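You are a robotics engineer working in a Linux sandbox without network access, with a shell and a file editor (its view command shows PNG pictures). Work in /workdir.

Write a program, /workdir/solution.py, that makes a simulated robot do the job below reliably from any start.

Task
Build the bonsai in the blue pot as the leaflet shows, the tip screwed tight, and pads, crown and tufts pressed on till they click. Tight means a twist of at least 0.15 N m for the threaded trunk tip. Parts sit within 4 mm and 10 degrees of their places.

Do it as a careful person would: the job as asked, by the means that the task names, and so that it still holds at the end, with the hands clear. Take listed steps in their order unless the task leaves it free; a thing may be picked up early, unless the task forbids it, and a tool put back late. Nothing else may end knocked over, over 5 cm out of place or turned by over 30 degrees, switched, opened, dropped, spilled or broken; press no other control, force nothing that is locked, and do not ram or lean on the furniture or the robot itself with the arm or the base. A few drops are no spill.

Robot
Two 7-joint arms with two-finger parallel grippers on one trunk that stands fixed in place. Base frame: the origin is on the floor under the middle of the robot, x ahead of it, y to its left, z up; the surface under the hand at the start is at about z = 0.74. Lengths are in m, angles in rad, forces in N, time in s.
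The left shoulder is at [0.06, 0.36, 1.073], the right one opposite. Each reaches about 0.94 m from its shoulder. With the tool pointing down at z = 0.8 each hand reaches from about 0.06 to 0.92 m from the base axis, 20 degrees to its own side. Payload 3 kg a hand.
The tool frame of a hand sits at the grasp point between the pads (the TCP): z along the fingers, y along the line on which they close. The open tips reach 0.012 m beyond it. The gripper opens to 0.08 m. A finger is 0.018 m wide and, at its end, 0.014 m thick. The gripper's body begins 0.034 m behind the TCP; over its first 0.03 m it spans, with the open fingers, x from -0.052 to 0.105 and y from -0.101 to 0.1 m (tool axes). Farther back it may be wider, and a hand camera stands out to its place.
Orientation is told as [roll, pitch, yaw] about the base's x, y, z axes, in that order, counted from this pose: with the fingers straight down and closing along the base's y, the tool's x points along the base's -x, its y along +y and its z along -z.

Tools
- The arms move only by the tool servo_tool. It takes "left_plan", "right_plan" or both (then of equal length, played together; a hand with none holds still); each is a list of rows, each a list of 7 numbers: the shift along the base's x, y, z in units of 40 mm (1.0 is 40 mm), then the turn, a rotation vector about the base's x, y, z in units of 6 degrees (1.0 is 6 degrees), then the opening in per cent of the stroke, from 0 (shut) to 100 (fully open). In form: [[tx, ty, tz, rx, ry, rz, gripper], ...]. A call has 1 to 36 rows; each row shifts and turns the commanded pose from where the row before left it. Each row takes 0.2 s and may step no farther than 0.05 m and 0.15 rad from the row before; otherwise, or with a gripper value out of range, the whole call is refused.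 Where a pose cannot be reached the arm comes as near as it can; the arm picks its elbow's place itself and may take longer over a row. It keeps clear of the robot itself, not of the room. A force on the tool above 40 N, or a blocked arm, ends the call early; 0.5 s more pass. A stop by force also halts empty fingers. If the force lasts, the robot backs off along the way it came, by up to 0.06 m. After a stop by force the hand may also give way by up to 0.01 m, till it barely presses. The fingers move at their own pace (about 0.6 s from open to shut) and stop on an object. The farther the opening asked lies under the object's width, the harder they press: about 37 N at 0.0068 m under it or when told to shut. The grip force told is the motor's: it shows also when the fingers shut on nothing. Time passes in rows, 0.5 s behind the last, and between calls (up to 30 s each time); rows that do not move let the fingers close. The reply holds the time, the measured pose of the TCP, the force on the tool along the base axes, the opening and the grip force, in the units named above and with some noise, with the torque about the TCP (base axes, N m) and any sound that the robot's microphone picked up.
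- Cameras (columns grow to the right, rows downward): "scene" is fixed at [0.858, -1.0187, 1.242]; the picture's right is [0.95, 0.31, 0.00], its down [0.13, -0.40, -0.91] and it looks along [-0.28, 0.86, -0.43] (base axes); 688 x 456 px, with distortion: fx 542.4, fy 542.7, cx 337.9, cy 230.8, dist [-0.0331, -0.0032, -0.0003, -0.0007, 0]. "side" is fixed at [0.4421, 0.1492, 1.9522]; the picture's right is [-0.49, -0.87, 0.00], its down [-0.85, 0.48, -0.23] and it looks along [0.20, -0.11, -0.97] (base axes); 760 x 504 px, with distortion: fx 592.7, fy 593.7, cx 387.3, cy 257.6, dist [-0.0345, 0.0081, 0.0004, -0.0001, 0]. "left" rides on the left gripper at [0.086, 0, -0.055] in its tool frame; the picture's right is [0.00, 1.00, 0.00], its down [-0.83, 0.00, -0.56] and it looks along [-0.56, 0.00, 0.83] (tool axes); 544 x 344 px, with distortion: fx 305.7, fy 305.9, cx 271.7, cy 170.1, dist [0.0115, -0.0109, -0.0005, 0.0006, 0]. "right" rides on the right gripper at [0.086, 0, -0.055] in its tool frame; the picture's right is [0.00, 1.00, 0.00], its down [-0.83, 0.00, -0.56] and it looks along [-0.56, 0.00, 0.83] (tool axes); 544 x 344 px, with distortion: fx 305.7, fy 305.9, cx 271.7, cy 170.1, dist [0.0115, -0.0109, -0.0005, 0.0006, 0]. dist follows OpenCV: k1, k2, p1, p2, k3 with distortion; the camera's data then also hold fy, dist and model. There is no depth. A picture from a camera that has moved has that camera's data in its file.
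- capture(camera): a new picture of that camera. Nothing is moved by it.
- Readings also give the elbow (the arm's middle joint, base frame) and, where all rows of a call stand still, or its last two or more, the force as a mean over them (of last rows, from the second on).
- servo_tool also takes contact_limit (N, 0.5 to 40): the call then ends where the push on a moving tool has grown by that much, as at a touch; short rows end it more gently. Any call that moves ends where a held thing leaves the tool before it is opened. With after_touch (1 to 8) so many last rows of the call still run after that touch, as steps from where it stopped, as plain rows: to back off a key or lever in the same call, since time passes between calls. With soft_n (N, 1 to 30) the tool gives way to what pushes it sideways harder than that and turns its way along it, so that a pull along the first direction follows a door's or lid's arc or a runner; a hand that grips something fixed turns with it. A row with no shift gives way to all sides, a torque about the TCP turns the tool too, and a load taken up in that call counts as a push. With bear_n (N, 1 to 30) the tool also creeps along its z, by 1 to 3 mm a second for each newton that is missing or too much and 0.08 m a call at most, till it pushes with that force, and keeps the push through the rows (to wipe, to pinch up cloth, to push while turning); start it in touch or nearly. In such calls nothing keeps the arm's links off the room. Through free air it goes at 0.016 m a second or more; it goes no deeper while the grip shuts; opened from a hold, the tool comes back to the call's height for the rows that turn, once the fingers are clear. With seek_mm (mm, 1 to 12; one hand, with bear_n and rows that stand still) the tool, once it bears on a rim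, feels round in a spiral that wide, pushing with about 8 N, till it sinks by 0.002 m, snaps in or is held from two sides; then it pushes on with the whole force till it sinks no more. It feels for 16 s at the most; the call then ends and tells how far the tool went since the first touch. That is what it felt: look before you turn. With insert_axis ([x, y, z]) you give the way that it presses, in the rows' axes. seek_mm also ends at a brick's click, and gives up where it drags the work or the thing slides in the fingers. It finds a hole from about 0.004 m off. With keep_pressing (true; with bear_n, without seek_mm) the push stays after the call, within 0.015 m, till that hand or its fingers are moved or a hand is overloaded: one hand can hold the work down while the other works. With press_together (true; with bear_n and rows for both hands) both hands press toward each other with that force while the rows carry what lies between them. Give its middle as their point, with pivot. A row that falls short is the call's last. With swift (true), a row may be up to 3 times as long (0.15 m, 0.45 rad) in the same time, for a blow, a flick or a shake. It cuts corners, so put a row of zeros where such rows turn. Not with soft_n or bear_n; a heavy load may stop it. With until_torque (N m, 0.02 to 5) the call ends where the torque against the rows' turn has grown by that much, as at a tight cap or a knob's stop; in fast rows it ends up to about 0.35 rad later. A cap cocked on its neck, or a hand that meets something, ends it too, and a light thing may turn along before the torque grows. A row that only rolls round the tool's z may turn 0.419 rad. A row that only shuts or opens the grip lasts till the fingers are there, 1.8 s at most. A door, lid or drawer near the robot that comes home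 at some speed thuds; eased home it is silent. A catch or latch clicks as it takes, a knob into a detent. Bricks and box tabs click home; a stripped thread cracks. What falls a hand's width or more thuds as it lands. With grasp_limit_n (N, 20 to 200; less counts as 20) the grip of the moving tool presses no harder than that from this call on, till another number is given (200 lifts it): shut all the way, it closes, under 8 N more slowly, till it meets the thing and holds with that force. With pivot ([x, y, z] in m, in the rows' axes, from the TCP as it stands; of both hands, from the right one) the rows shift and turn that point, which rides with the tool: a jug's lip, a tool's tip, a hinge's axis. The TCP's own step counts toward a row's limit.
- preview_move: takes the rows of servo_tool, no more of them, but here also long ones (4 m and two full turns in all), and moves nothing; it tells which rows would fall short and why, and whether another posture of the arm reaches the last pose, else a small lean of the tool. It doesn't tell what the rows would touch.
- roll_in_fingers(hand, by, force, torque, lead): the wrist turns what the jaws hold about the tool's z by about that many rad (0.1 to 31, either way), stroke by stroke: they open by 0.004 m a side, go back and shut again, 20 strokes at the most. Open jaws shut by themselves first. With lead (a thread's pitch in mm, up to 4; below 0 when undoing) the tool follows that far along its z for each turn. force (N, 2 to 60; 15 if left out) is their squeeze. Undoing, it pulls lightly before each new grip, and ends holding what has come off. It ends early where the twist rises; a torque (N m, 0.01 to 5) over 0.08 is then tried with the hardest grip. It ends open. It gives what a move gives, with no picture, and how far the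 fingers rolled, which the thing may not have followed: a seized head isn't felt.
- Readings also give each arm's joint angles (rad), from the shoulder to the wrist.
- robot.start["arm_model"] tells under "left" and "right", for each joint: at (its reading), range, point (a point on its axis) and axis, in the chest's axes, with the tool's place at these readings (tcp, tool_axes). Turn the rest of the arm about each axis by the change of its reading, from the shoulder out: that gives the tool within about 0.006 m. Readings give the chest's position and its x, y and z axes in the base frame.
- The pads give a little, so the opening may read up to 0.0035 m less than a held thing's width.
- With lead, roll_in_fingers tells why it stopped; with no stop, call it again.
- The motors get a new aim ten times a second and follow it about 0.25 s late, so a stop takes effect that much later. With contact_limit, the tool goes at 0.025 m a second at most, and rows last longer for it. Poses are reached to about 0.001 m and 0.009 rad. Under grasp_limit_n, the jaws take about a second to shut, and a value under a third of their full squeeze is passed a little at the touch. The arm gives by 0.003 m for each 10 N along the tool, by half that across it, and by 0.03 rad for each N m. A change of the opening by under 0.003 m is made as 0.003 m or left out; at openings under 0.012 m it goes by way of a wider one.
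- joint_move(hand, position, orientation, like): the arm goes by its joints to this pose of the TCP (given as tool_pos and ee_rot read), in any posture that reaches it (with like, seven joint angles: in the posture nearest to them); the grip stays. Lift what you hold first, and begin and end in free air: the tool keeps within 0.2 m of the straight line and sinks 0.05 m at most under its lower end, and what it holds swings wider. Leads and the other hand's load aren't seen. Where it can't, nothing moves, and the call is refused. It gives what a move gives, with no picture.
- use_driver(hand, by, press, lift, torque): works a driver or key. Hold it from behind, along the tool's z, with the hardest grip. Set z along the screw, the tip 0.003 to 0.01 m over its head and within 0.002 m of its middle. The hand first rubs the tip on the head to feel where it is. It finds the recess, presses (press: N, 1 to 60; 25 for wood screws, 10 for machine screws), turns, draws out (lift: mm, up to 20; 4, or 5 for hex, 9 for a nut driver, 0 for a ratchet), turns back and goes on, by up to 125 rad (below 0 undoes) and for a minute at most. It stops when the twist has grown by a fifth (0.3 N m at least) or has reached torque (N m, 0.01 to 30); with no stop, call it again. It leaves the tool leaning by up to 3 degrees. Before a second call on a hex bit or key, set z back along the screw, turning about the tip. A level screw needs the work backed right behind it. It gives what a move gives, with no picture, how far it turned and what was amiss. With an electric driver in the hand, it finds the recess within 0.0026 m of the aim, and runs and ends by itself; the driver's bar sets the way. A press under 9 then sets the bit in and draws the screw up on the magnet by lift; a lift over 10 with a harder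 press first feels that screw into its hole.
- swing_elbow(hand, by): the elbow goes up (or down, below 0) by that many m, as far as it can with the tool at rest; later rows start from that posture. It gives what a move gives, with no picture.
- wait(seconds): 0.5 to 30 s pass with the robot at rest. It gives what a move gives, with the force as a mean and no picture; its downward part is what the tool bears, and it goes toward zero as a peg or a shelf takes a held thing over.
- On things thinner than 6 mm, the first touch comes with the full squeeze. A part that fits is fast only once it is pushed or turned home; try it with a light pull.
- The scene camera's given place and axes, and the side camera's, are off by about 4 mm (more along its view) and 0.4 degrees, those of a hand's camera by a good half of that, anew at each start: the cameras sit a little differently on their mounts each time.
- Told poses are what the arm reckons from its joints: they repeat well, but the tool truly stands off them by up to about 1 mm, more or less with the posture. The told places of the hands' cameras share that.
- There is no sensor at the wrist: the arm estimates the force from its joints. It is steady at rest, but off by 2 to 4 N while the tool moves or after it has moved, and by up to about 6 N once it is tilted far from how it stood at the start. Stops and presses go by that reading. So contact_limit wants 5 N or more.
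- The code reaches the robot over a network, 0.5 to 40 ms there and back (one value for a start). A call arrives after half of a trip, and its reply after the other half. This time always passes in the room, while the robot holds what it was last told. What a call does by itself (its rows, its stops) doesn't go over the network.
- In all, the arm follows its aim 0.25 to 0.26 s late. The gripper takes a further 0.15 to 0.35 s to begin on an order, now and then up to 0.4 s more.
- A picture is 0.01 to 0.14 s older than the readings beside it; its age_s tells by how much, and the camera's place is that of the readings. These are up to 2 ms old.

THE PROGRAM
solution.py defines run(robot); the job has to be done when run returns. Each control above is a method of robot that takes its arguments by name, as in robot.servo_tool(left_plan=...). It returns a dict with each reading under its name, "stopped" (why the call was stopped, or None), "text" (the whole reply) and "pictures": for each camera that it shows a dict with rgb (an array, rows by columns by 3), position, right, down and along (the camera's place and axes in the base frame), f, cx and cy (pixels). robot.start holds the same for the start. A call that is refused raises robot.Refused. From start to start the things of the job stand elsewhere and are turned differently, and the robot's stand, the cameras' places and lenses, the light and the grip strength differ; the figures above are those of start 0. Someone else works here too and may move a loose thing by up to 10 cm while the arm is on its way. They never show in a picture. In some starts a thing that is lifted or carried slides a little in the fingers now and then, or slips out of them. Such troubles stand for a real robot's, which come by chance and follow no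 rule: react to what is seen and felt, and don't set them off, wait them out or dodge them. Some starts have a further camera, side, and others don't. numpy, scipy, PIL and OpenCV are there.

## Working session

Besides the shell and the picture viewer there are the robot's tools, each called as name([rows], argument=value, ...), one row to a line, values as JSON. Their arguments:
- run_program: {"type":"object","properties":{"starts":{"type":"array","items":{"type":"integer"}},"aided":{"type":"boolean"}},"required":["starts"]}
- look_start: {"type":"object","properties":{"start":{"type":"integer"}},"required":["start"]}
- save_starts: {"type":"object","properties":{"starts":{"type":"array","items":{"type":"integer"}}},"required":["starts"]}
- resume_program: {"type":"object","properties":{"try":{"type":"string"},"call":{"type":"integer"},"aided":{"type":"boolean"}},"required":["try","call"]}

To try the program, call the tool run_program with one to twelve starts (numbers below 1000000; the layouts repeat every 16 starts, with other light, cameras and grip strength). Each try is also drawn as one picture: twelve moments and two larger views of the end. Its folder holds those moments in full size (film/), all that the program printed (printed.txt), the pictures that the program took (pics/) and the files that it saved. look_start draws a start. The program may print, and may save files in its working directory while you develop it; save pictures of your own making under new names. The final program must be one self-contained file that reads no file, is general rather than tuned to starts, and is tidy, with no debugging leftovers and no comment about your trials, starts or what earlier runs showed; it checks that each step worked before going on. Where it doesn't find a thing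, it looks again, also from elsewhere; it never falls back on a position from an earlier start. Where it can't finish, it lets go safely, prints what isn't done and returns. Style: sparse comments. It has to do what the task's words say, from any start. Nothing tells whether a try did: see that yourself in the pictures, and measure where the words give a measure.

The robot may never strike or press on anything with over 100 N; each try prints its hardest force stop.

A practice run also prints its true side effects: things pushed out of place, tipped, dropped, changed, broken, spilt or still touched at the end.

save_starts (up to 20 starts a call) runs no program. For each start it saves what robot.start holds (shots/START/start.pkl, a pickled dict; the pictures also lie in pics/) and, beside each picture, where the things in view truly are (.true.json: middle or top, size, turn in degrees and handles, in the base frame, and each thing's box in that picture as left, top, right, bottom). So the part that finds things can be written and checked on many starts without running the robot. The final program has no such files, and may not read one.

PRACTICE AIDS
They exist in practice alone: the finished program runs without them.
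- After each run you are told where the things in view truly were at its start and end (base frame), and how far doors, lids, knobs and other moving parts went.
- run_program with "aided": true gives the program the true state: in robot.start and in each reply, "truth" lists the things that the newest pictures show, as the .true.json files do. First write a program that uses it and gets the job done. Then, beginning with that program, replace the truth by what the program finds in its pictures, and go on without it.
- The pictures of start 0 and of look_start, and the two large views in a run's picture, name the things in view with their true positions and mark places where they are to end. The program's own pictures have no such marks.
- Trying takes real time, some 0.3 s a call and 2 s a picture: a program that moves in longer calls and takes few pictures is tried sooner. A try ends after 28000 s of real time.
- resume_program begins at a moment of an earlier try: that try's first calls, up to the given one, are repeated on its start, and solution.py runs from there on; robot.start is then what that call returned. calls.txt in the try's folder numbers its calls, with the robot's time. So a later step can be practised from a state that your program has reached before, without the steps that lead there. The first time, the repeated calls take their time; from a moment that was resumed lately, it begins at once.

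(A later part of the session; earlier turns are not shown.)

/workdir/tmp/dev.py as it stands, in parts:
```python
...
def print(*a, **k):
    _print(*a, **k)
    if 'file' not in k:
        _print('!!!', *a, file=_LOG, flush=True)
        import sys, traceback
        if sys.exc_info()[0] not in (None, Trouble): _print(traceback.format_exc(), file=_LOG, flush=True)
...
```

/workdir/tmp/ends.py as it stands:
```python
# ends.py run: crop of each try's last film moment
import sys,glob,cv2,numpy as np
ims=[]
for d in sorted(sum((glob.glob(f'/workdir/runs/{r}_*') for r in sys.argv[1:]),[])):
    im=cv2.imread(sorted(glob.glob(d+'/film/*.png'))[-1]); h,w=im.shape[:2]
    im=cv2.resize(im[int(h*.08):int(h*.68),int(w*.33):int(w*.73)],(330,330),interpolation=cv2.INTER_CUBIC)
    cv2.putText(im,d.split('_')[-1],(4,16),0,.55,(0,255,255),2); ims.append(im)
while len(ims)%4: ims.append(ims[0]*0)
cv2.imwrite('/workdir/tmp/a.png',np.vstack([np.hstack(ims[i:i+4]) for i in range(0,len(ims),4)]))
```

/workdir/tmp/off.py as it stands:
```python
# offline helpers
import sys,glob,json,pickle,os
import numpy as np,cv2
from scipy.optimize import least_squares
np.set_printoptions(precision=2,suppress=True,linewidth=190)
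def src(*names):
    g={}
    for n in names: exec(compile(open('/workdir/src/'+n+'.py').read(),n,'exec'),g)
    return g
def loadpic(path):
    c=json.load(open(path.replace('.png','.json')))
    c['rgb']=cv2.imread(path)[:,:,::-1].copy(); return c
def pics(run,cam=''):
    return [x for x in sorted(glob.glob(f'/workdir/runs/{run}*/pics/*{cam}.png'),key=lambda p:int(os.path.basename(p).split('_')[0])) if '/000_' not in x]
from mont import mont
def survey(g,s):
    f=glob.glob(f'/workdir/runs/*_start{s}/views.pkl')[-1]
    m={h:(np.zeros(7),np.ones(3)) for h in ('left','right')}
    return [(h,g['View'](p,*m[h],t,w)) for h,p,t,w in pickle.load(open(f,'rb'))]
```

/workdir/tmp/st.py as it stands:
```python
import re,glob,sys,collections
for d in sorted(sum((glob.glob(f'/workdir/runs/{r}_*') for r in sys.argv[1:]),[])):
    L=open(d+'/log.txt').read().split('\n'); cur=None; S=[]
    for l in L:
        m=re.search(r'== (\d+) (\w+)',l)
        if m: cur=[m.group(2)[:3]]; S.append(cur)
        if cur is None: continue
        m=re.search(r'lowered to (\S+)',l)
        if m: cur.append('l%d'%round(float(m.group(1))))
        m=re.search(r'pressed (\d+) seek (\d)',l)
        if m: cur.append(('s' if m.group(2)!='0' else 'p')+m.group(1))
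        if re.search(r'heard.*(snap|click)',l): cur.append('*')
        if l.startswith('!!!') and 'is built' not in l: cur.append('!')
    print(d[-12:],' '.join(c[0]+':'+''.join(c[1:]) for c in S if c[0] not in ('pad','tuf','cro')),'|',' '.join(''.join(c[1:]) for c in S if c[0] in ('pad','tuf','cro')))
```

```bash
cd /workdir && ls tmp/*.py tmp/*.sh | head -80; cd tmp; python3 st.py 058 2>&1 | head -60; cd ..; sed -n 215,225p runs/058_start147/calls.txt | cut -c1-300; ls runs/058_start147 | head -30
```

```text
tmp/build_all.py
tmp/build_all2.py
tmp/build_sec.py
tmp/build_sec2.py
tmp/c1.py
tmp/c2.py
tmp/c3.py
tmp/c4.py
tmp/c5.py
tmp/c6.py
tmp/c7.py
tmp/clk.py
tmp/crop.py
tmp/dev.py
tmp/e1.py
tmp/e2.py
tmp/e3.py
tmp/e30.py
tmp/e31.py
tmp/e4.py
tmp/e50.py
tmp/e51.py
tmp/e52.py
tmp/e53.py
tmp/ed.py
tmp/ends.py
tmp/geo.py
tmp/lg.sh
tmp/lib0.py
tmp/lib1.py
tmp/lib2.py
tmp/mk.sh
tmp/mont.py
tmp/off.py
tmp/only_stock.py
tmp/ov.py
tmp/p1.py
tmp/p2.py
tmp/p3.py
tmp/p4.py
tmp/p5.py
tmp/p6.py
tmp/p7.py
tmp/p8.py
tmp/q1.py
tmp/q2.py
tmp/q20.py
tmp/q21.py
tmp/q22.py
tmp/q23.py
tmp/q24.py
tmp/q25.py
tmp/q26.py
tmp/q3.py
tmp/q4.py
tmp/q40.py
tmp/q41.py
tmp/q42.py
tmp/q43.py
tmp/q44.py
tmp/q45.py
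tmp/q46.py
tmp/q47.py
tmp/q48.py
tmp/q49.py
tmp/q5.py
tmp/q50.py
tmp/q51.py
tmp/q52.py
tmp/q53.py
tmp/q54.py
tmp/q55.py
tmp/q56.py
tmp/q57.py
tmp/q58.py
tmp/q59.py
tmp/q6.py
tmp/q60.py
tmp/q7.py
tmp/r1.py
058_start138 lar:l0 med:l-1 sma:l0 red:l35 yel:l66 blu:l45 whi:l19 ora:l1 tip:l4 | l0*p19 l1*p19 l1*p19 l9*s19 l1p19*p24 l6*s19 l1*p19 l0*p19 l1*p19 l1*p19 l7*s19
058_start139 lar:l0 med:l-1 sma:l-2 red:l127s9l37 yel:l101s9l56 blu:l48 whi:l21 ora:l23s9l1 tip:l9s8 | l1*p19 l6*s19 l1*p19 l0*p19 l1*p19 l7*s19 l10*s19 ! l1*p19 l5*s19 l2*p19 l6*s19
058_start140 lar:l-1 med:l-1 sma:l-2 red:l126s9l40 yel:l65 blu:l75s9l39 whi:l16 ora:l2 tip:l4 | l6*s19 l8*s19 l7*s19 l7*s19 l1*p19 l7*s19 l6*s19 l6*s19 l2*p19 l8*s19 l1*p19
058_start141 lar:l-2 med:l-1 sma:l-1 red:l34 yel:l71 blu:l40 whi:l22 ora:l1 tip:l11s8 | l1*p19 l1*p19 l6*s19 l1p19*p24 l1*p19 l1p19*p24 l8*s19 l1*p19 l1p19*p24 l2*p19 l6*s19
058_start142 lar:l2 med:l-1 sma:l-1 red:l33 yel:l10 blu:l44 whi:l49s9l11 ora:l0 tip:l13s8 | l6*s19 l0p19p24p29*p30 l1*p19 l1p19*p24 l7*s19 l9*s19 l1*p19 l1*p19 l2*p19 l2*p19 l7*s19
058_start143 lar:l-2 med:l-1 sma:l-1 red:l37 yel:l8 blu:l42 whi:l22 ora:l1 tip:l10s8 | l0p19*p24 l5*s19 l2p19*p24 l0*p19 l1*p19 l7*s19 l1*p19 l7*s19 l2*p19 l7s19*p24 l7*s19
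058_start144 lar:l-1 med:l-1 sma:l-1 red:l37 yel:l8 blu:l41 whi:l21 ora:l1 tip:l9s8 | l6*s19 l1*p19 l7*s19 l6*s19 l1*p19 l2p19*p24 l0*p19 l1*p19 l1*p19 l1*p19 l0*p19
058_start145 lar:l0 med:l3 sma:! sma:l0 red:l36 yel:l10 blu:l75s9l36 whi:l2 ora:l0 tip:l9s8 | l0*p19 l7s19*p24 l0*p19 l2*p19 l8*s19 l3*p19 l2*p19 l2*p19 l6s19*p24 l8*s19 l7*s19
058_start146 lar:l-2 med:l-1 sma:l0 red:l34 yel:l8 blu:l1 whi:l13 ora:l24s9l2 tip:l12s8 | l-1p19p24p29*p30 l6*s19 l1*p19 l0*p19 l6*s19 l1*p19 l0*p19 l6*s19 l2*p19 l7*s19 l6*s19
058_start147 lar:l0 med:l-1 sma:l-1 red:l34 yel:l8 blu:l47 whi:l48s9l10 ora:l0 tip:l3 | l9*s19 l8*s19 l8*s19 l1p19*p24 l2p19*p24 l9*s19 l9*s19 l7*s19 l9*s19 l0p19*p24 l9*s19
058_start148 lar:l-1 med:l-1 sma:l-1 red:l34 yel:l8 blu:l1 whi:l22 ora:l1 tip:l13s8 | l0*p19 l7*s19 l1*p19 l7*s19 ! l1*p19 l8*s19 l4*p19 l1*p19 l1p19*p24 l6*s19 l6*s19
058_start149 lar:! lar:l-1 med:l-1 sma:l0 red:l38 yel:l68 blu:l45 whi:l47s9l13 ora:l1 tip:l4 | l1p19*p24 l9*s19 l0*p19 l0p19*p24 l1*p19 l1p19*p24 l1*p19 l1p19*p24 l1*p19 l2p19*p24 l1*p19
215 431.0 s servo_tool
216 432.9 s servo_tool
217 434.6 s servo_tool
218 443.7 s servo_tool
219 447.6 s servo_tool
220 449.6 s servo_tool
221 452.7 s servo_tool
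222 457.6 s servo_tool
223 458.4 s swing_elbow
224 459.2 s swing_elbow
225 460.0 s swing_elbow
bench.pkl
calls.txt
dev.pkl
film
film.png
log.txt
pics
printed.txt
solution.py
```

```bash
cd /workdir && cat src/d_arm.py
```

```text
# ---------------------------------------------------------------- reach and clearance

class Chain:
    """An arm's kinematics, for many postures at once."""

    def __init__(self, model, chest):
        self.at, self.range = np.array(model["at"]), np.array(model["range"])
        self.axis = unit(np.array(model["axis"]) @ chest[:3, :3].T)
        self.point = apply(chest, model["point"])
        self.tool = chest @ pose(Rotation.from_matrix(np.array(model["tool_axes"]).T).as_matrix(), model["tcp"])
        shoulder, elbow, wrist = self.point[[1, 3, 5]]
        self.wrist, self.span = apply(inverse(self.tool), wrist), norm(elbow - shoulder) + norm(wrist - elbow)

    def within_reach(self, goals):
        """A quick test: whether the stretched arm is long enough."""
        shoulder = np.einsum("nji,nj->ni", goals[:, :3, :3], self.point[1] - goals[:, :3, 3])
        aside = np.linalg.norm(shoulder[:, :2], axis=1) - norm(self.wrist[:2])
        return np.hypot(aside, shoulder[:, 2] - self.wrist[2]) < self.span

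    def forward(self, q):
        """Tool poses, and each joint's axis and a point on it."""
        T = np.tile(np.eye(4), (len(q), 1, 1))
        axes, points, step = np.zeros((len(q), 7, 3)), np.zeros((len(q), 7, 3)), T.copy()
        for j, (axis, point) in enumerate(zip(self.axis, self.point)):
            axes[:, j], points[:, j] = T[:, :3, :3] @ axis, T[:, :3, :3] @ point + T[:, :3, 3]
            step[:, :3, :3] = Rotation.from_rotvec(np.outer(q[:, j] - self.at[j], axis)).as_matrix()
            step[:, :3, 3] = point - step[:, :3, :3] @ point
            T = T @ step
        return T @ self.tool, axes, points

    def solve(self, goals, seed=None):
        """Postures for the goals with the elbow up, and how far each keeps from the joints' ends (below 0: missed)."""
        low, high = self.range.T
        q = np.tile(self.at if seed is None else seed, (len(goals), 1))
        for _ in range(30):
            T, axes, points = self.forward(q)
            spin = Rotation.from_matrix(goals[:, :3, :3] @ T[:, :3, :3].transpose(0, 2, 1)).as_rotvec()
            miss = np.c_[goals[:, :3, 3] - T[:, :3, 3], 0.3 * spin]
            J = np.concatenate([np.cross(axes, T[:, None, :3, 3] - points), 0.3 * axes], -1)
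            drift = -q * [0, 0, 0.3, 0, 0.05, 0, 0]
            rest = miss - np.einsum("nji,nj->ni", J, drift)
            step = drift + (J @ np.linalg.solve(J.transpose(0, 2, 1) @ J + 4e-4 * np.eye(6), rest[..., None]))[..., 0]
            q = q + step / np.maximum(np.abs(step[:, :6]).max(1, keepdims=True) / 0.35, 1)
            q[:, :6] = np.clip(q[:, :6], low[:6] + [0, 0, 0, STRAIGHT, 0, 0], high[:6])
        middle = (low[6] + high[6]) / 2
        q[:, 6] = (q[:, 6] - middle + np.pi) % (2 * np.pi) - np.pi + middle
        slack = np.minimum(q - low - [0, 0, 0, STRAIGHT, 0, 0, 0], high - q).min(1)
        missed = np.linalg.norm(miss, axis=1)
        return np.clip(q, low, high), np.where(missed < 0.002, slack, -missed)

    def links(self, q, swivel):
        """Balls that cover the wrist and the forearm, which may stand that far turned about the tool."""
        _, axes, points = self.forward(q)
        wrist, elbow, inward = points[:, 5], points[:, 3], -np.sign(self.point[1, 1]) * axes[:, 5]
        centres = np.stack([wrist + (elbow - wrist) * along + inward * aside for along, aside in FOREARM], 1)
        swing = np.cross(axes[:, 6, None], centres - points[:, 6, None]) * swivel
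        centres = np.hstack([centres - swing, centres, centres + swing])
        return np.dstack([centres, np.full(centres.shape[:2], 0.057)])


# Points in the forearm, as shares of its length and m inward.
FOREARM = [(0, 0), (0.25, 0), (0.5, 0), (0.75, 0), (0, 0.07), (0.17, 0.07), (0.35, 0.05)]
STRAIGHT = 0.42  # the elbow's reading, above its lower end, at full stretch
# The hand in the tool frame, as boxes (x0, x1, y0, y1, z0, z1) with a rounding radius, in mm.
HAND_BOXES = [(-20, 20, -101, 101, -45, -34, 0), (-27, 27, -102, 102, -60, -45, 0), (-32, 32, -103, 103, -107, -60, 0),
              (-53, -28, -16, 16, -85, -44, 0), (73, 106, -16, 16, -86, -50, 0), (28, 55, -8, 8, -102, -78, 0),
              (55, 80, -8, 8, -92, -68, 0), (-25, 25, -92, 92, -140, -107, 0), (0, 0, 0, 0, -215, -112, 46)]


def hand_boxes(width):
    """The middles, half sizes and radii of the fingers' and the hand's boxes."""
    y = width / 2 / MM
    fingers = [(-x, x, *sorted((s * (y + y0), s * (y + y1))), z0, z1, 0) for s in (-1, 1)
               for x, y0, y1, z0, z1 in ((9.5, 0, 15, -10, 12), (10, 4, 21, -20, -10), (11, 8, 27, -34, -20))]
    boxes = np.array(fingers + HAND_BOXES, float) * MM
    return (boxes[:, 1:6:2] + boxes[:, 0:6:2]) / 2, (boxes[:, 1:6:2] - boxes[:, 0:6:2]) / 2, boxes[:, 6]


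def hand_balls(width):
    """Points all over the hand, in the tool frame."""
    lattice = np.mgrid[-1:1:3j, -1:1:9j, -1:1:3j].reshape(3, -1).T
    return np.vstack([balls_at(centre + lattice * half, radius) for centre, half, radius in zip(*hand_boxes(width))])


def placed(T, balls):
    return np.c_[apply(T, balls[:, :3]), balls[:, 3]]


def hand_height(tools, width):
    """For each tool pose, the height of the hand's lowest point."""
    centre, half, radius = hand_boxes(width)
    up = tools[:, 2, :3]
    return (tools[:, 2, 3, None] + up @ centre.T - np.abs(up) @ half.T - radius).min(1)


def hand_gap(tools, width, balls):
    """For each tool pose, the least distance from the hand to the balls."""
    centre, half, radius = hand_boxes(width)
    gap = np.full(len(tools), 0.1)
    for i, T in enumerate(tools):
        local = (balls[:, :3] - T[:3, 3]) @ T[:3, :3]
        near = np.all(np.abs(local - [0.026, 0, -0.125]) < np.array([0.12, 0.145, 0.18]) + balls[:, 3:], 1)
        if near.any():
            outside = np.abs(local[near, None] - centre) - half
            depth = np.linalg.norm(np.maximum(outside, 0), axis=-1) + np.minimum(outside.max(-1), 0)
            gap[i] = (depth - radius - balls[near, 3:]).min()
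    return gap


def ball_gap(movers, balls):
    """For each set of moving balls, its least distance to the fixed ones."""
    if not len(balls):
        return np.full(len(movers), 0.1)
    return np.array([(cdist(m[:, :3], balls[:, :3]) - m[:, 3:] - balls[:, 3]).min() for m in movers])
```

```bash
cd /workdir && cat tmp/sim.py | head -60; cat tmp/dev.py; grep -n "c21[0-9]\|c22[0-9]\|c23[0-9]" runs/058_start147/log.txt | cut -c1-400
```

```text
# dry run of the planning logic on recorded benches
from off import *
import time
g=src('a_base','b_models','c_view','d_arm','e_hand','f_find','g_bench','h_plan','i_job'); globals().update(g)
RUNS={0:'019_start0',3:'021_start3',7:'021_start7',15:'023_start63',**{s%16:f'022_start{s}' for s in (49,50,52,53,54,56,57,58,59,60,61,62)},69:'030_start69',71:'030_start71',79:'030_start79'}
def load(run):
    d,start=pickle.load(open(glob.glob(f'/workdir/runs/{run}*/bench.pkl')[-1],'rb'))
    start['pictures']=pickle.load(open('/workdir/shots/0/start.pkl','rb'))['pictures']
    class R: pass
    R.start=start; B=Dry(R); b=B.bench; b.__dict__.update(d); b.loose=[Part(*p) for p in d['loose'] if not(p[0]=='tuft' and p[1][1,3]>.55)]
    for p in b.loose:
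        if p.kind=='tip': p.T=grounded('tip',p.T,b.floor_at(p.T[:2,3]))
    b.map_obstacles(); B.pot_home=b.pot
    return B
class Dry(Builder):
    def take(s,part,plan):
        plan.hand.part=part; plan.hand.hold=plan.hold.T; s.bench.loose.remove(part); s.last=plan; return True
    def set_down(s,hand,goal):
        p=hand.part; s.out.append(f'[{p.kind} {(p.T[:2,3]*1e3).round()}->{(goal[:2,3]*1e3).round()} {s.last.cost:.1f}]'); p.T=goal; s.bench.loose.append(p); hand.part=None
    def take_stock(s): pass
    def shift_pot(s,goal):
        b=s.bench; w=difference(goal,b.pot)
        if norm(w[:3])+.1*abs(w[5])<.01: return
        sw=b.swept(goal); b.reserved=np.vstack([b.reserved,sw])
        for _ in range(8):
            if not any(map(s.move_aside,b.in_way(sw))): break
        if b.in_way(sw): s.out.append('[POT BLOCKED]'); return
        d=difference(goal,b.pot); s.out.append(f'[POT {(d[:2]*1e3).round()} {np.degrees(d[5]):.0f}]'); b.pot=goal
def state(run,call):
    B=load(run); b=B.bench
    d,home,hs=pickle.loads(pickle.load(open(glob.glob(f'/workdir/runs/{run}*/dev.pkl')[-1],'rb'))['states'][call])
    b.__dict__.update(d); b.loose=[Part(*p) for p in d['loose']]; b.built=B.steps[:d['built']]; B.pot_home=home; b.map_obstacles(); B.out=[]
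    return B
if __name__=='__main__':
  for L in map(int,sys.argv[1:]):
    t=time.time(); B=load(RUNS[L]); B.out=[]
    B.place_pot(True); B.out.append(f'({time.time()-t:.0f}s)'); B.make_room(); B.out.append(f'({time.time()-t:.0f}s)')
    for s in B.steps:
        try: p=B.fetch(s); B.out.append(f'{s.kind[:3]}{p.hand.name[0].upper()}{p.cost:.1f}')
        except Trouble as e: B.out.append(f'FAIL {e}')
        B.bench.built.append(s)
    print(L,f'{time.time()-t:.0f}s',' '.join(B.out),flush=True)


# ================================================================ DEV
import time as _time, pickle as _pickle
np.set_printoptions(precision=1, suppress=True, linewidth=200)
_R = {'calls': 0, 'states': {}}
_LOG = open("log.txt", "w")
def _log(*a):
    print(f"[{_R['r'].get('t', 0):.0f}|{_time.process_time():.0f}|c{_R['calls']}]", *a, flush=True, file=_LOG)
def _p(T): return f"{T[:3, 3] * 1e3} z{T[:3, 2].round(2).tolist()} h{np.degrees(heading(T[:3, 0])):.1f}"
def _d(A, B):
    d = difference(A, B); return f"{d[:3] * 1e3}mm {np.degrees(d[3:])}deg"
def _wrap(cls, name, after):
    f = getattr(cls, name)
    def g(self, *a, **k):
        return after(f, self, *a, **k)
    setattr(cls, name, g)
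class _Count:
    def __init__(s, r): s.r = r; s.start = r.start; s.Refused = r.Refused
    def __getattr__(s, k):
        f = getattr(s.r, k)
        def g(**a):
            _R['calls'] += 1
            return f(**a)
        return g
def _init(f, self, robot):
    f(self, _Count(robot)); _R['r'] = self.hands[0].readings; _R['b'] = self; _R['n'] = 0
_wrap(Builder, '__init__', _init)
def _note(f, self, reply):
    st = str(reply['stopped'])
    if (reply['stopped'] and 'changed by as' not in st) or reply.get('heard') or 'fingers rolled' in reply:
        _log('   ', self.name, 'stopped:', st[:150], '| heard', reply.get('heard'), 'F', reply[self.name + '_force'], 'w', reply[self.name + '_gripper_width'], 'z', reply[self.name + '_tool_pos'][2],
             [(k[-12:], v) for k, v in reply.items() if 'went' in k or 'rolled' in k])
    return f(self, reply)
_wrap(Hand, 'note', _note)
def _look(f, self):
    pic = self.robot.capture(camera=self.name)["pictures"][self.name]
    v = self.view(pic); _R['n'] += 1; v.n = _R['n']
    _R.setdefault('views', {})[v.n] = (self.name, {k: x for k, x in pic.items() if k != 'rgb'}, self.mount.copy(), self.gain.copy(), v.tool, v.width, v.load)
    return v
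_wrap(Hand, 'look', _look)
_fit = fit_pose
_fb = fit_best
def fit_best(model, starts, views, hidden, spread, reaches=(5, 3, 2)):
    tag, _R['tag'] = _R.get('tag'), None
    try: fit = _fb(model, starts, views, hidden, spread, reaches)
    finally: _R['tag'] = tag
    _rec(model, starts[0], views, fit); return fit
def fit_pose(model, start, views, *a, **k):
    return _rec(model, start, views, _fit(model, start, views, *a, **k))
def _rec(model, start, views, fit):
    if _R.get('tag'):
        _log('  ', _R['tag'], [v.n for v in views], _d(fit.T, start), f"share {fit.share():.2f} n{len(fit.seen)} last {fit.seen[-fit.latest:].mean() if fit.latest else 0:.2f} n{fit.latest}")
        _R.setdefault('fits', []).append((_R['tag'], [v.n for v in views], model.points.astype('f4'), model.pieces, start, fit.T))
    return fit
def _tag(name):
    def w(f, self, *a, **k):
        _R['tag'] = name
        try: return f(self, *a, **k)
        finally: _R['tag'] = None
    return w
def _insp(f, self, part):
    f(self, part); _log('inspect', part.kind, _p(part.T), part.sure, part in self.bench.loose, _R['n'])
_wrap(Builder, 'inspect', _insp)
def _perch(f, self, kind, views):
    fit = f(self, kind, views); _log('perched', kind, [v.n for v in views], _p(fit.T), f'{fit.share():.2f} n{len(fit.seen)}')
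    _R.setdefault('fits', []).append(('perch', [v.n for v in views], MODELS[kind].points, MODELS[kind].pieces, fit.T, fit.T)); return fit
_wrap(Bench, 'find_perched', _perch)
for _n in ('refit_part', 'refit_pot', 'refit_built'): _wrap(Builder, _n, _tag(_n[6:]))
_fh = Builder.fit_held
Builder.fit_held = staticmethod(lambda *a: _tag('held')(lambda s, *a: _fh(*a), None, *a))
def _state(self):
    b = self.bench
    return _pickle.dumps((dict(b.__dict__, loose=[(p.kind, p.T) for p in b.loose], built=len(b.built)), self.pot_home,
                          [(h.mount, h.gain, h.aim, h.opening) for h in self.hands]))
def _stock(f, self):
    f(self); b = self.bench
    _log('pot', _p(b.pot), 'mounts', [(h.mount * 1e3) for h in self.hands])
    _log('loose', len(b.loose), [(p.kind, *(p.T[:2, 3] * 1e3).round().astype(int).tolist(), round(np.degrees(tilt_of(p.T)))) for p in b.loose])
    _R['states'][_R['calls']] = _state(self)
    if 'bench' not in _R:
        _R['bench'] = _pickle.dumps((dict(b.__dict__, loose=[(p.kind, p.T) for p in b.loose], built=[]), {k: v for k, v in self.hands[0].robot.start.items() if k != 'pictures'}))
        open('bench.pkl', 'wb').write(_R['bench'])
_wrap(Builder, 'take_stock', _stock)
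def _take(f, self, part, p):
    T = p.hold.T
    _log('plan', part.kind, p.hand.name, f"cost {p.cost:.2f} lean {np.degrees(np.arctan2(-T[0, 2], -T[2, 2])):.0f} w {p.hold.width * 1e3:.0f} at {apply(T, grip_point(part.kind)) * 1e3} drop {p.hold.drop * 1e3:.0f}", 'from', _p(p.start @ inverse(T)), 'to', _p(p.goal @ inverse(T)))
    r = f(self, part, p)
    _log('  took' if r else '  REPLAN', part.kind, 'w', p.hand.width, 'grip', p.hand.readings[p.hand.name + '_finger_force'])
    return r
_wrap(Builder, 'take', _take)
def _say(name, text):
    def w(f, self, *a, **k):
        _log('>>', name, text(self, *a)); return f(self, *a, **k)
    _wrap(Builder, name, w)
_say('move_aside', lambda s, p, *a: (p.kind, p.T[:2, 3] * 1e3))
_say('shift_pot', lambda s, T: _d(T, s.bench.pot))
def _bare(f, self, balls, views):
    r = f(self, balls, views); _log('looks_bare', r, [v.n for v in views]); return r
_wrap(Bench, 'looks_bare', _bare)
def _fp(f, self, views):
    tag, _R['tag'] = _R.get('tag'), _R.get('tag') or 'gripped'
    try: return f(self, views)
    finally: _R['tag'] = tag
_wrap(Bench, 'fit_pot', _fp)
_say('make_room', lambda s: '')
_say('confirm', lambda *a: '')
_say('straighten', lambda s, st: round(np.degrees(st.askew), 1))
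_wrap(Hand, 'raise_elbow', lambda f, s: (lambda q, c: (f(s), _R['calls'] > c + 1 and _log('    elbow', _R['calls'] - c, s.name, q.round(2).tolist(), s.joints.round(2).tolist())))(s.joints, _R['calls']))
_lower = Builder.lower
def _lw(hand, goal, by):
    h = _lower(hand, goal, by); _R['goal'] = goal
    _log(f'  lowered to {h * 1e3:.1f} (asked {by * 1e3:.0f}) off', _d(hand.tool @ hand.hold, goal), 'F', hand.readings[hand.name + '_force'], 'w', hand.width); return h
Builder.lower = staticmethod(_lw)
def _press(f, self, force, seek=0):
    f(self, force, seek); _log(f'  pressed {force} seek {seek} off', _d(self.tool @ self.hold if self.part else self.tool, _R['goal']), 'F', self.readings[self.name + '_force'], 'w', self.width)
_wrap(Hand, 'press', _press)
def _do(f, self, step):
    _log('==', self.steps.index(step), step.name); _R['states'][_R['calls']] = _state(self); f(self, step)
_wrap(Builder, 'do', _do)
_print = print
def print(*a, **k):
    _print(*a, **k)
    if 'file' not in k:
        _print('!!!', *a, file=_LOG, flush=True)
        import sys, traceback
        if sys.exc_info()[0] not in (None, Trouble): _print(traceback.format_exc(), file=_LOG, flush=True)
def _rt(f, self, tools, goal):
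    try: f(self, tools, goal)
    finally:
        q = self.chain.solve(goal[None])[0][0]
        if np.abs(q - self.joints).max() > 0.8 or norm(difference(self.tool, goal)[:3]) > 0.003:
            _log('    travel', self.name, _d(self.tool, goal), 'ik', q.round(2).tolist(), 'real', self.joints.round(2).tolist())
_wrap(Hand, 'run_through', _rt)
_run = run
def _dump(): _pickle.dump({k: _R.get(k) for k in ('views', 'fits', 'states')}, open('dev.pkl', 'wb'))
def run(robot):
    try: _run(robot)
    finally: _dump()
def _resume(robot, folder, call):
    start = _pickle.load(open(f'/workdir/runs/{folder}/bench.pkl', 'rb'))[1]
    start['pictures'] = _pickle.load(open('/workdir/shots/0/start.pkl', 'rb'))['pictures']
    d, home, hs = _pickle.loads(_pickle.load(open(f'/workdir/runs/{folder}/dev.pkl', 'rb'))['states'][call])
    class R:
        def __getattr__(s, k): return getattr(robot, k)
    r = R(); r.start = start
    B = Builder(r)
    B.hands[0].readings.update(robot.start)
    b = B.bench; b.__dict__.update(d); b.loose = [Part(*p) for p in d['loose']]; b.built = B.steps[:d['built']]; B.pot_home = home; b.map_obstacles()
    for h, (m, g, aim, o) in zip(B.hands, hs):
        h.mount[:] = m; h.gain[:] = g; h.aim = aim; h.opening = o; h.camera = pose(np.array([[0, 1, 0], [-.8305, 0, -.557], [-.557, 0, .8305]]).T, [.086, 0, -.055])
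    _R['calls'] = call; _R['bench'] = 1
    open('bench.pkl', 'wb').write(open(f'/workdir/runs/{folder}/bench.pkl', 'rb').read())
    return B
def _ho(f, self, giver, p):
    _log('hand_over', giver.name, 'giver', _p(p.start @ inverse(giver.hold)), 'taker', _p(p.start @ inverse(p.hold.T)))
    f(self, giver, p); _log('  handed w', p.hand.width, 'F', [h.readings[h.name + '_force'] for h in self.hands])
_wrap(Builder, 'hand_over', _ho)
def _ph(f, self, step):
    _log('>> push_home', step.name); f(self, step); _log('   pushed', step.clicked)
_wrap(Builder, 'push_home', _ph)
38:[425|51|c210]    part [60, 61] [-1.8  0.8 -0. ]mm [-0. -0. -0.]deg share 0.79 n128 last 0.87 n75
39:[435|51|c217]   took medium rock w 0.0253 grip 31.1
40:[448|53|c220]     right stopped: stopped in row 6 (right hand): the arm was blocked; the commanded pose is now the measured one | heard None F [2.1, -0.3, -1.5] w 0.0253 z 0.8101 []
42:[460|53|c225]     elbow 3 right [-0.04, 0.79, -0.29, 1.68, -0.07, 1.61, -0.32] [-0.04, 0.8, -0.29, 1.68, -0.08, 1.61, -0.32]
43:[473|54|c232]     elbow 3 right [-0.09, -0.87, -0.29, 2.76, -0.23, 1.24, -0.2] [-0.19, -0.86, -0.2, 2.77, -0.16, 1.22, -0.27]
```

```bash
cd /workdir && cat src/e_hand.py
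```

```text
# ---------------------------------------------------------------- one arm with its hand and camera

FAST, SLOW, CREEP = 0.04, 0.005, 0.002  # m a row
TOUCH = 8.0
OPEN = 0.08


class Trouble(Exception):
    """A step went wrong and has to be begun afresh."""


class Hand:
    def __init__(self, robot, name, readings):
        self.robot, self.name, self.readings = robot, name, readings
        chest = pose(np.array(robot.start["chest axes"]).T, robot.start["chest position"])
        self.chain = Chain(robot.start["arm_model"][name], chest)
        self.side = 1 if name == "left" else -1
        self.home, self.off_limits = facing((0.33, self.side * 0.48, 1.08)), np.zeros((0, 4))
        self.mount, self.gain = np.zeros(7), np.ones(3)
        self.aim, self.opening = self.tool, OPEN
        self.part = self.hold = self.seen = None  # what is held, its pose in the tool frame, and as the camera has it
        self.gripped, self.clicked = 0.0, False
        self.camera = inverse(self.tool) @ self.view(robot.start["pictures"][name]).told

    @property
    def tool(self):
        R = Rotation.from_euler("xyz", self.readings[self.name + "_ee_rot"]).as_matrix()
        return pose(R @ DOWNWARD, self.readings[self.name + "_tool_pos"])

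    @property
    def width(self):
        return self.readings[self.name + "_gripper_width"]

    @property
    def joints(self):
        """The joints' readings; a shoulder that has flipped over is told as its twin that stands the same."""
        q = np.array(self.readings[self.name + "_joint angles"])
        if abs(q[0]) + abs(q[2]) > np.pi:
            q[:3] = q[0] - np.pi * np.sign(q[0]), -q[1], q[2] - np.pi * np.sign(q[2])
        return q

    @property
    def lost(self):
        return self.part is not None and self.width < max(self.gripped - 0.009, 0.002)

    def check_load(self):
        if self.lost:
            raise Trouble(f"the {self.part.name} slipped out")

    def note(self, reply):
        self.readings.update(reply)
        self.clicked |= any(sound in str(reply.get("heard")) for sound in ("snap", "click"))
        if reply["stopped"]:
            self.aim = self.tool
        if self.part is not None and "left the tool" in str(reply["stopped"]):
            self.gripped = np.inf
        return reply

    def play(self, steps, **options):
        rows = [[*map(float, d[:3] / 0.04), *map(float, np.degrees(d[3:]) / 6), float(100 * self.opening / OPEN)]
                for d in steps]
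        for first in range(0, len(rows), 36):
            reply = self.note(self.robot.servo_tool(**{self.name + "_plan": rows[first:first + 36]}, **options))
            if reply["stopped"]:
                break
        return reply

    def follow(self, *legs, **options):
        """Goes straight from pose to pose; each leg is a pose and the length of its rows."""
        lag = difference(self.tool, self.aim)
        at, steps = nudged(self.aim, lag * (0.3 if norm(lag[:3]) < 0.002 else 1)), []
        for T, step in legs:
            d = difference(T, at)
            n = int(max(1, np.ceil(norm(d[:3]) / step), np.ceil(norm(d[3:]) / 0.14)))
            at, steps = T, steps + [d / n] * n
        self.aim = at
        return self.play(steps, **options)

    def go(self, T, step=FAST):
        self.go_through((T, step))

    def go_through(self, *legs):
        stopped = self.follow(*legs)["stopped"]
        self.check_load()
        if stopped:
            raise Trouble(f"the {self.name} arm met something")

    def settle(self, T):
        for _ in range(3):
            self.go(T, 0.015)
            if norm(difference(self.tool, T)[:3]) < 0.0006:
                break

    def feel(self, T):
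        """Goes to T slowly, ending at a touch; tells how far it stayed off."""
        way = T[:3, 3] - self.tool[:3, 3]
        near = [(shifted(T, -unit(way) * 0.014), SLOW)] if norm(way) > 0.018 else []
        self.follow(*near, (T, CREEP), contact_limit=TOUCH)
        return norm(T[:3, 3] - self.tool[:3, 3])

    def rise(self, by, step=0.015):
        self.go(shifted(self.tool, UP * by), step)

    def jaws(self, opening):
        self.opening = min(opening, OPEN)
        self.play([np.zeros(6)])

    def press(self, force, seek=0):
        """Bears straight down, feeling round for a hole if asked."""
        options = {"seek_mm": seek} if seek else {}
        self.play([np.zeros(6)] * (3 if seek else 7), bear_n=force, insert_axis=[0, 0, -1], **options)
        self.aim = self.tool

    def twist(self, torque, squeeze):
        """Grips and turns clockwise a little; tells whether the twist grew to that torque."""
        self.opening = 0.0
        self.play([np.zeros(6)], grasp_limit_n=squeeze)
        reply = self.play([np.r_[0, 0, 0, -0.05 * UP]] * 14, until_torque=torque)
        self.aim = self.tool
        return "torque" in str(reply["stopped"])

    def turn_wrist(self, angle):
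        """Turns the last joint to that reading."""
        by, axis = angle - self.joints[6], self.chain.forward(self.joints[None])[1][0, 6]
        rows = int(abs(by) / 0.14) + 1
        self.play([np.r_[0, 0, 0, axis * by / rows]] * rows)
        self.aim = self.tool

    def view(self, picture):
        return View(picture, self.mount, self.gain, self.tool, self.width, self.part and (self.part.kind, self.hold))

    def look(self):
        return self.view(self.robot.capture(camera=self.name)["pictures"][self.name])

    def bulk(self, tool):
        """The hand and forearm at that pose as an obstacle to the other arm."""
        body = balls_at(apply(tool, [[0.02, y, z] for y in (-0.06, 0.06) for z in (-0.04, -0.12)]), 0.09)
        return np.vstack([body, self.chain.links(self.chain.solve(tool[None])[0], 0.1)[0]])

    def rate(self, tools, width, balls, floor, top):
        """The cost of coming down on each pose from `top` above: tight room, strained joints and far reach count."""
        room, slack = np.full((2, len(tools)), 1.0)
        balls = np.vstack([balls, self.off_limits + [0, 0, 0, 0.03]])
        alive = np.flatnonzero((hand_height(tools, width) > floor + 0.0012) & self.chain.within_reach(tools))
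        for rise in (0, top, *np.arange(0.012, top, 0.018)):
            poses = pose(None, UP * rise) @ tools[alive]
            room[alive] = np.minimum(room[alive], hand_gap(poses, width, balls) + 0.002 * (rise == 0))
            alive, poses = alive[room[alive] > 0.0028], poses[room[alive] > 0.0028]
            if len(alive) and rise in (0, top):
                postures, spare = self.chain.solve(poses)
                slack[alive] = np.minimum(slack[alive], spare)
                room[alive] = np.minimum(room[alive], self.arm_gap(postures, balls, floor, 0.15))
                alive = alive[(room[alive] > 0.0028) & (slack[alive] > 0.1)]
        cost = np.full(len(tools), np.inf)
        cost[alive] = (0.8 * ramp(room, 0.008, 0.003) + 0.1 * ramp(room, 0.03, 0) + 0.7 * ramp(slack, 0.5, 0.1)
                       + ramp(-self.side * tools[:, 1, 3], 0.05, 0.4)
                       + ramp(np.abs(tools[:, 1, 3] - 0.25 * tools[:, 1, 2]), 0.6, 0.8))[alive]
        return cost

    def clears(self, tool, balls, floor):
        tools = np.array([tool, shifted(tool, UP * 0.02)])
        width = self.opening or self.width
        return hand_height(tools, width)[0] > floor and hand_gap(tools, width, balls).min() > -0.0005

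    def fingertips(self):
        """Balls just beyond the ends of the fingers."""
        ends = apply(self.tool, [[0, s * (self.width / 2 + 0.007), 0.012] for s in (-1, 1)])
        return balls_at(ends - UP * 0.003, 0.004)

    def arm_gap(self, postures, balls, floor, swivel):
        links, tall = self.chain.links(postures, swivel), balls[balls[:, 2] > floor + 0.03]
        return np.minimum(ball_gap(links, tall), links[..., 2].min(1) - floor - 0.09) - 0.005

    def travel(self, goal, balls, floor):
        """Goes up, across by the joints and down, no higher than it takes to keep clear."""
        best, width, balls = None, max(self.width, self.opening), np.vstack([balls, self.off_limits])
        for height in floor + np.arange(0.06, 0.45, 0.03):
            ends = np.array([shifted(T, UP * max(0, height - T[2, 3])) for T in (self.tool, goal)])
            first, last = self.chain.solve(ends[:1], self.joints)[0], self.chain.solve(ends[1:])[0]
            postures = first + np.linspace(0, 1, int(np.abs(last - first).max() / 0.03) + 3)[:, None] * (last - first)
            tools = self.chain.forward(postures)[0]
            room = np.min([hand_gap(tools, width, balls), hand_height(tools, width) - floor,
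                           self.arm_gap(postures, balls, floor, 0.3)], 0)
            if self.part is not None:
                load = np.array([placed(T @ self.hold, BALLS[self.part.kind]) for T in tools])
                room = np.minimum(room, np.minimum(ball_gap(load, balls), load[..., 2].min(1) - floor - 0.02))
            along = np.linalg.norm(tools[:, None, :3, 3] - ends[:, :3, 3], axis=-1).min(1)
            turned = np.minimum(*(np.abs(postures - q).max(1) for q in (first, last)))
            spare = (room - np.minimum(0.002 + 0.5 * along + 0.05 * turned, 0.022)).min()
            if best is None or spare > best[0]:
                best = spare, tools
            if spare > 0:
                break
        spare, tools = best
        if spare < -0.015:
            raise Trouble(f"no clear way for the {self.name} arm")
        self.run_through(tools, goal)

    def raise_elbow(self):
        """Brings the elbow back up where the arm has drifted from the posture that its plans assume."""
        planned = self.chain.forward(self.chain.solve(self.tool[None])[0])[2][0, 3]
        for _ in range(3):
            off = planned - self.readings[self.name + "_elbow"]
            if norm(off) > 0.035 and off[2] > 0.003:
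                self.note(self.robot.swing_elbow(hand=self.name, by=0.15))

    def run_through(self, tools, goal):
        way = [tools[0]]
        for T, after in zip(tools[1:], tools[2:]):
            d = difference(after, way[-1])
            if norm(d[:3]) > FAST or norm(d[3:]) > 0.14:
                way.append(T)
        self.go_through((way[0], 0.03), *((T, FAST) for T in way + [tools[-1]]))
        self.raise_elbow()
        if norm(difference(self.tool, goal)[:3]) > 0.002:
            self.go(goal, 0.025)
        miss = difference(self.tool, goal)
        if norm(miss[:3]) > 0.006 or norm(miss[3:]) > 0.05:
            raise Trouble(f"the {self.name} arm fell short")
```

```bash
cd /workdir && cp solution.py tmp/sol_dev11.py && cat > solution.py <<'EOF'
import numpy as np
def run(robot):
    s = robot.start
    for k, v in s.items():
        if k not in ('pictures', 'arm_model', 'truth'): print(k, v)
    robot.capture(camera='scene')
    robot.capture(camera='right')
    try: robot.capture(camera='side')
    except Exception as e: print(e)
EOF
cd tmp && python3 ends.py 058
```

```text
(no output)
```

resume_program(try="058_start147", call=220)

```text
start 147: the program ran to its end; ended at 450 s after 3 calls; force stops 0; side effects: pine rock medium is still touched; pine pot is still touched; picture: runs/059_start147/film.png
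truly, at the start (base frame, m): glazed pot middle [0.695, 0.02, 0.839], turned -90.0 degrees; large rock middle [0.525, 0.0, 0.76], turned -59.0 degrees; medium rock middle [0.873, -0.017, 0.755], turned 90.0 degrees; small rock middle [0.813, -0.119, 0.753], turned -165.0 degrees; thickest trunk section middle [0.591, 0.277, 0.766], turned 19.0 degrees; thick trunk section middle [0.683, 0.53, 0.755], turned -11.0 degrees; medium trunk section middle [0.484, 0.104, 0.756], turned 102.0 degrees; thin trunk section middle [0.789, 0.277, 0.759], turned 161.0 degrees; thinnest trunk section middle [0.701, 0.175, 0.768], turned -14.0 degrees; blossom tuft middle [0.469, -0.082, 0.75], turned 69.0 degrees; blossom tuft middle [0.576, 0.08, 0.75], turned -85.0 degrees; foliage pad middle [0.504, -0.42, 0.75], turned -44.0 degrees; foliage pad middle [0.501, -0.3, 0.75], turned 81.0 degrees; foliage pad middle [0.629, -0.32, 0.75], turned 78.0 degrees; foliage pad middle [0.685, -0.197, 0.75], turned -66.0 degrees; foliage pad middle [0.816, -0.023, 0.75], turned -178.0 degrees
truly, at the end (base frame, m): glazed pot middle [0.618, -0.019, 0.839], turned -109.0 degrees; large rock middle [0.525, 0.0, 0.76], turned -59.0 degrees; medium rock middle [0.769, -0.231, 0.801], turned -19.0 degrees; small rock middle [0.813, -0.119, 0.753], turned -165.0 degrees; thickest trunk section middle [0.591, 0.277, 0.766], turned 19.0 degrees; thick trunk section middle [0.683, 0.53, 0.755], turned -11.0 degrees; medium trunk section middle [0.484, 0.104, 0.756], turned 102.0 degrees; thin trunk section middle [0.789, 0.277, 0.759], turned 161.0 degrees; thinnest trunk section middle [0.701, 0.175, 0.768], turned -14.0 degrees; blossom tuft middle [0.469, -0.082, 0.75], turned 69.0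 degrees; blossom tuft middle [0.816, 0.205, 0.75], turned 35.0 degrees; foliage pad middle [0.504, -0.42, 0.75], turned -44.0 degrees; foliage pad middle [0.501, -0.3, 0.75], turned 81.0 degrees; foliage pad middle [0.629, -0.32, 0.75], turned 78.0 degrees; foliage pad middle [0.685, -0.197, 0.75], turned -66.0 degrees; foliage pad middle [0.485, -0.215, 0.75], turned -28.0 degrees
stopped stopped in row 6 (right hand): the arm was blocked; the commanded pose is now the measured one
text t: 449.6
left_tool_pos: [0.3301, 0.4797, 1.0798]
left_ee_rot: [0.002, 0.003, -0.002]
left_force: [-0.9, -0.2, 1.1]
left_moment: [0.02, -0.05, 0.06]
left_gripper_width: 0.0291
left_finger_force: 0.1
left_joint angles: [-0.293, -0.846, -0.11, 2.772, -0.089, 1.216, -0.335]
left_elbow: [-0.1171, 0.3158, 1.3439]
right_tool_pos: [0.7672, -0.2271, 0.8101]
right_ee_rot: [0.009, 0.967, 2.098]
right_force: [2.1, -0.3, -1.5]
right_moment: [-0.2, -0.03, -0.21]
right_gripper_width: 0.0253
right_finger_force: 31.2
right_joint angles: [0.457, 0.915, -0.127, 1.497, -1.136, 0.981, -0.911]
right_elbow: [0.334, -0.2368, 1.201]
right joints allow a turn about the tool's z of: [3.84, -2.618]
the right wrist leant on something, up to 15 N
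chest position: [0.0, -0.0001, 1.0729]
chest axes: [[1.0, 0.0, 0.0], [0.0, 1.0, 0.0], [0.0, 0.0, 1.0]]
stops so far: 1
stopped in row 6 (right hand): the arm was blocked; the commanded pose is now the measured one
t 449.6
left_tool_pos [0.3301, 0.4797, 1.0798]
left_ee_rot [0.002, 0.003, -0.002]
left_force [-0.9, -0.2, 1.1]
left_moment [0.02, -0.05, 0.06]
left_gripper_width 0.0291
left_finger_force 0.1
left_joint angles [-0.293, -0.846, -0.11, 2.772, -0.089, 1.216, -0.335]
left_elbow [-0.1171, 0.3158, 1.3439]
right_tool_pos [0.7672, -0.2271, 0.8101]
right_ee_rot [0.009, 0.967, 2.098]
right_force [2.1, -0.3, -1.5]
right_moment [-0.2, -0.03, -0.21]
right_gripper_width 0.0253
right_finger_force 31.2
right_joint angles [0.457, 0.915, -0.127, 1.497, -1.136, 0.981, -0.911]
right_elbow [0.334, -0.2368, 1.201]
right joints allow a turn about the tool's z of [3.84, -2.618]
the right wrist leant on something, up to 15 N 
chest position [0.0, -0.0001, 1.0729]
chest axes [[1.0, 0.0, 0.0], [0.0, 1.0, 0.0], [0.0, 0.0, 1.0]]
stops so far 1
stopped in row 6 (right hand) the arm was blocked; the commanded pose is now the measured one
```

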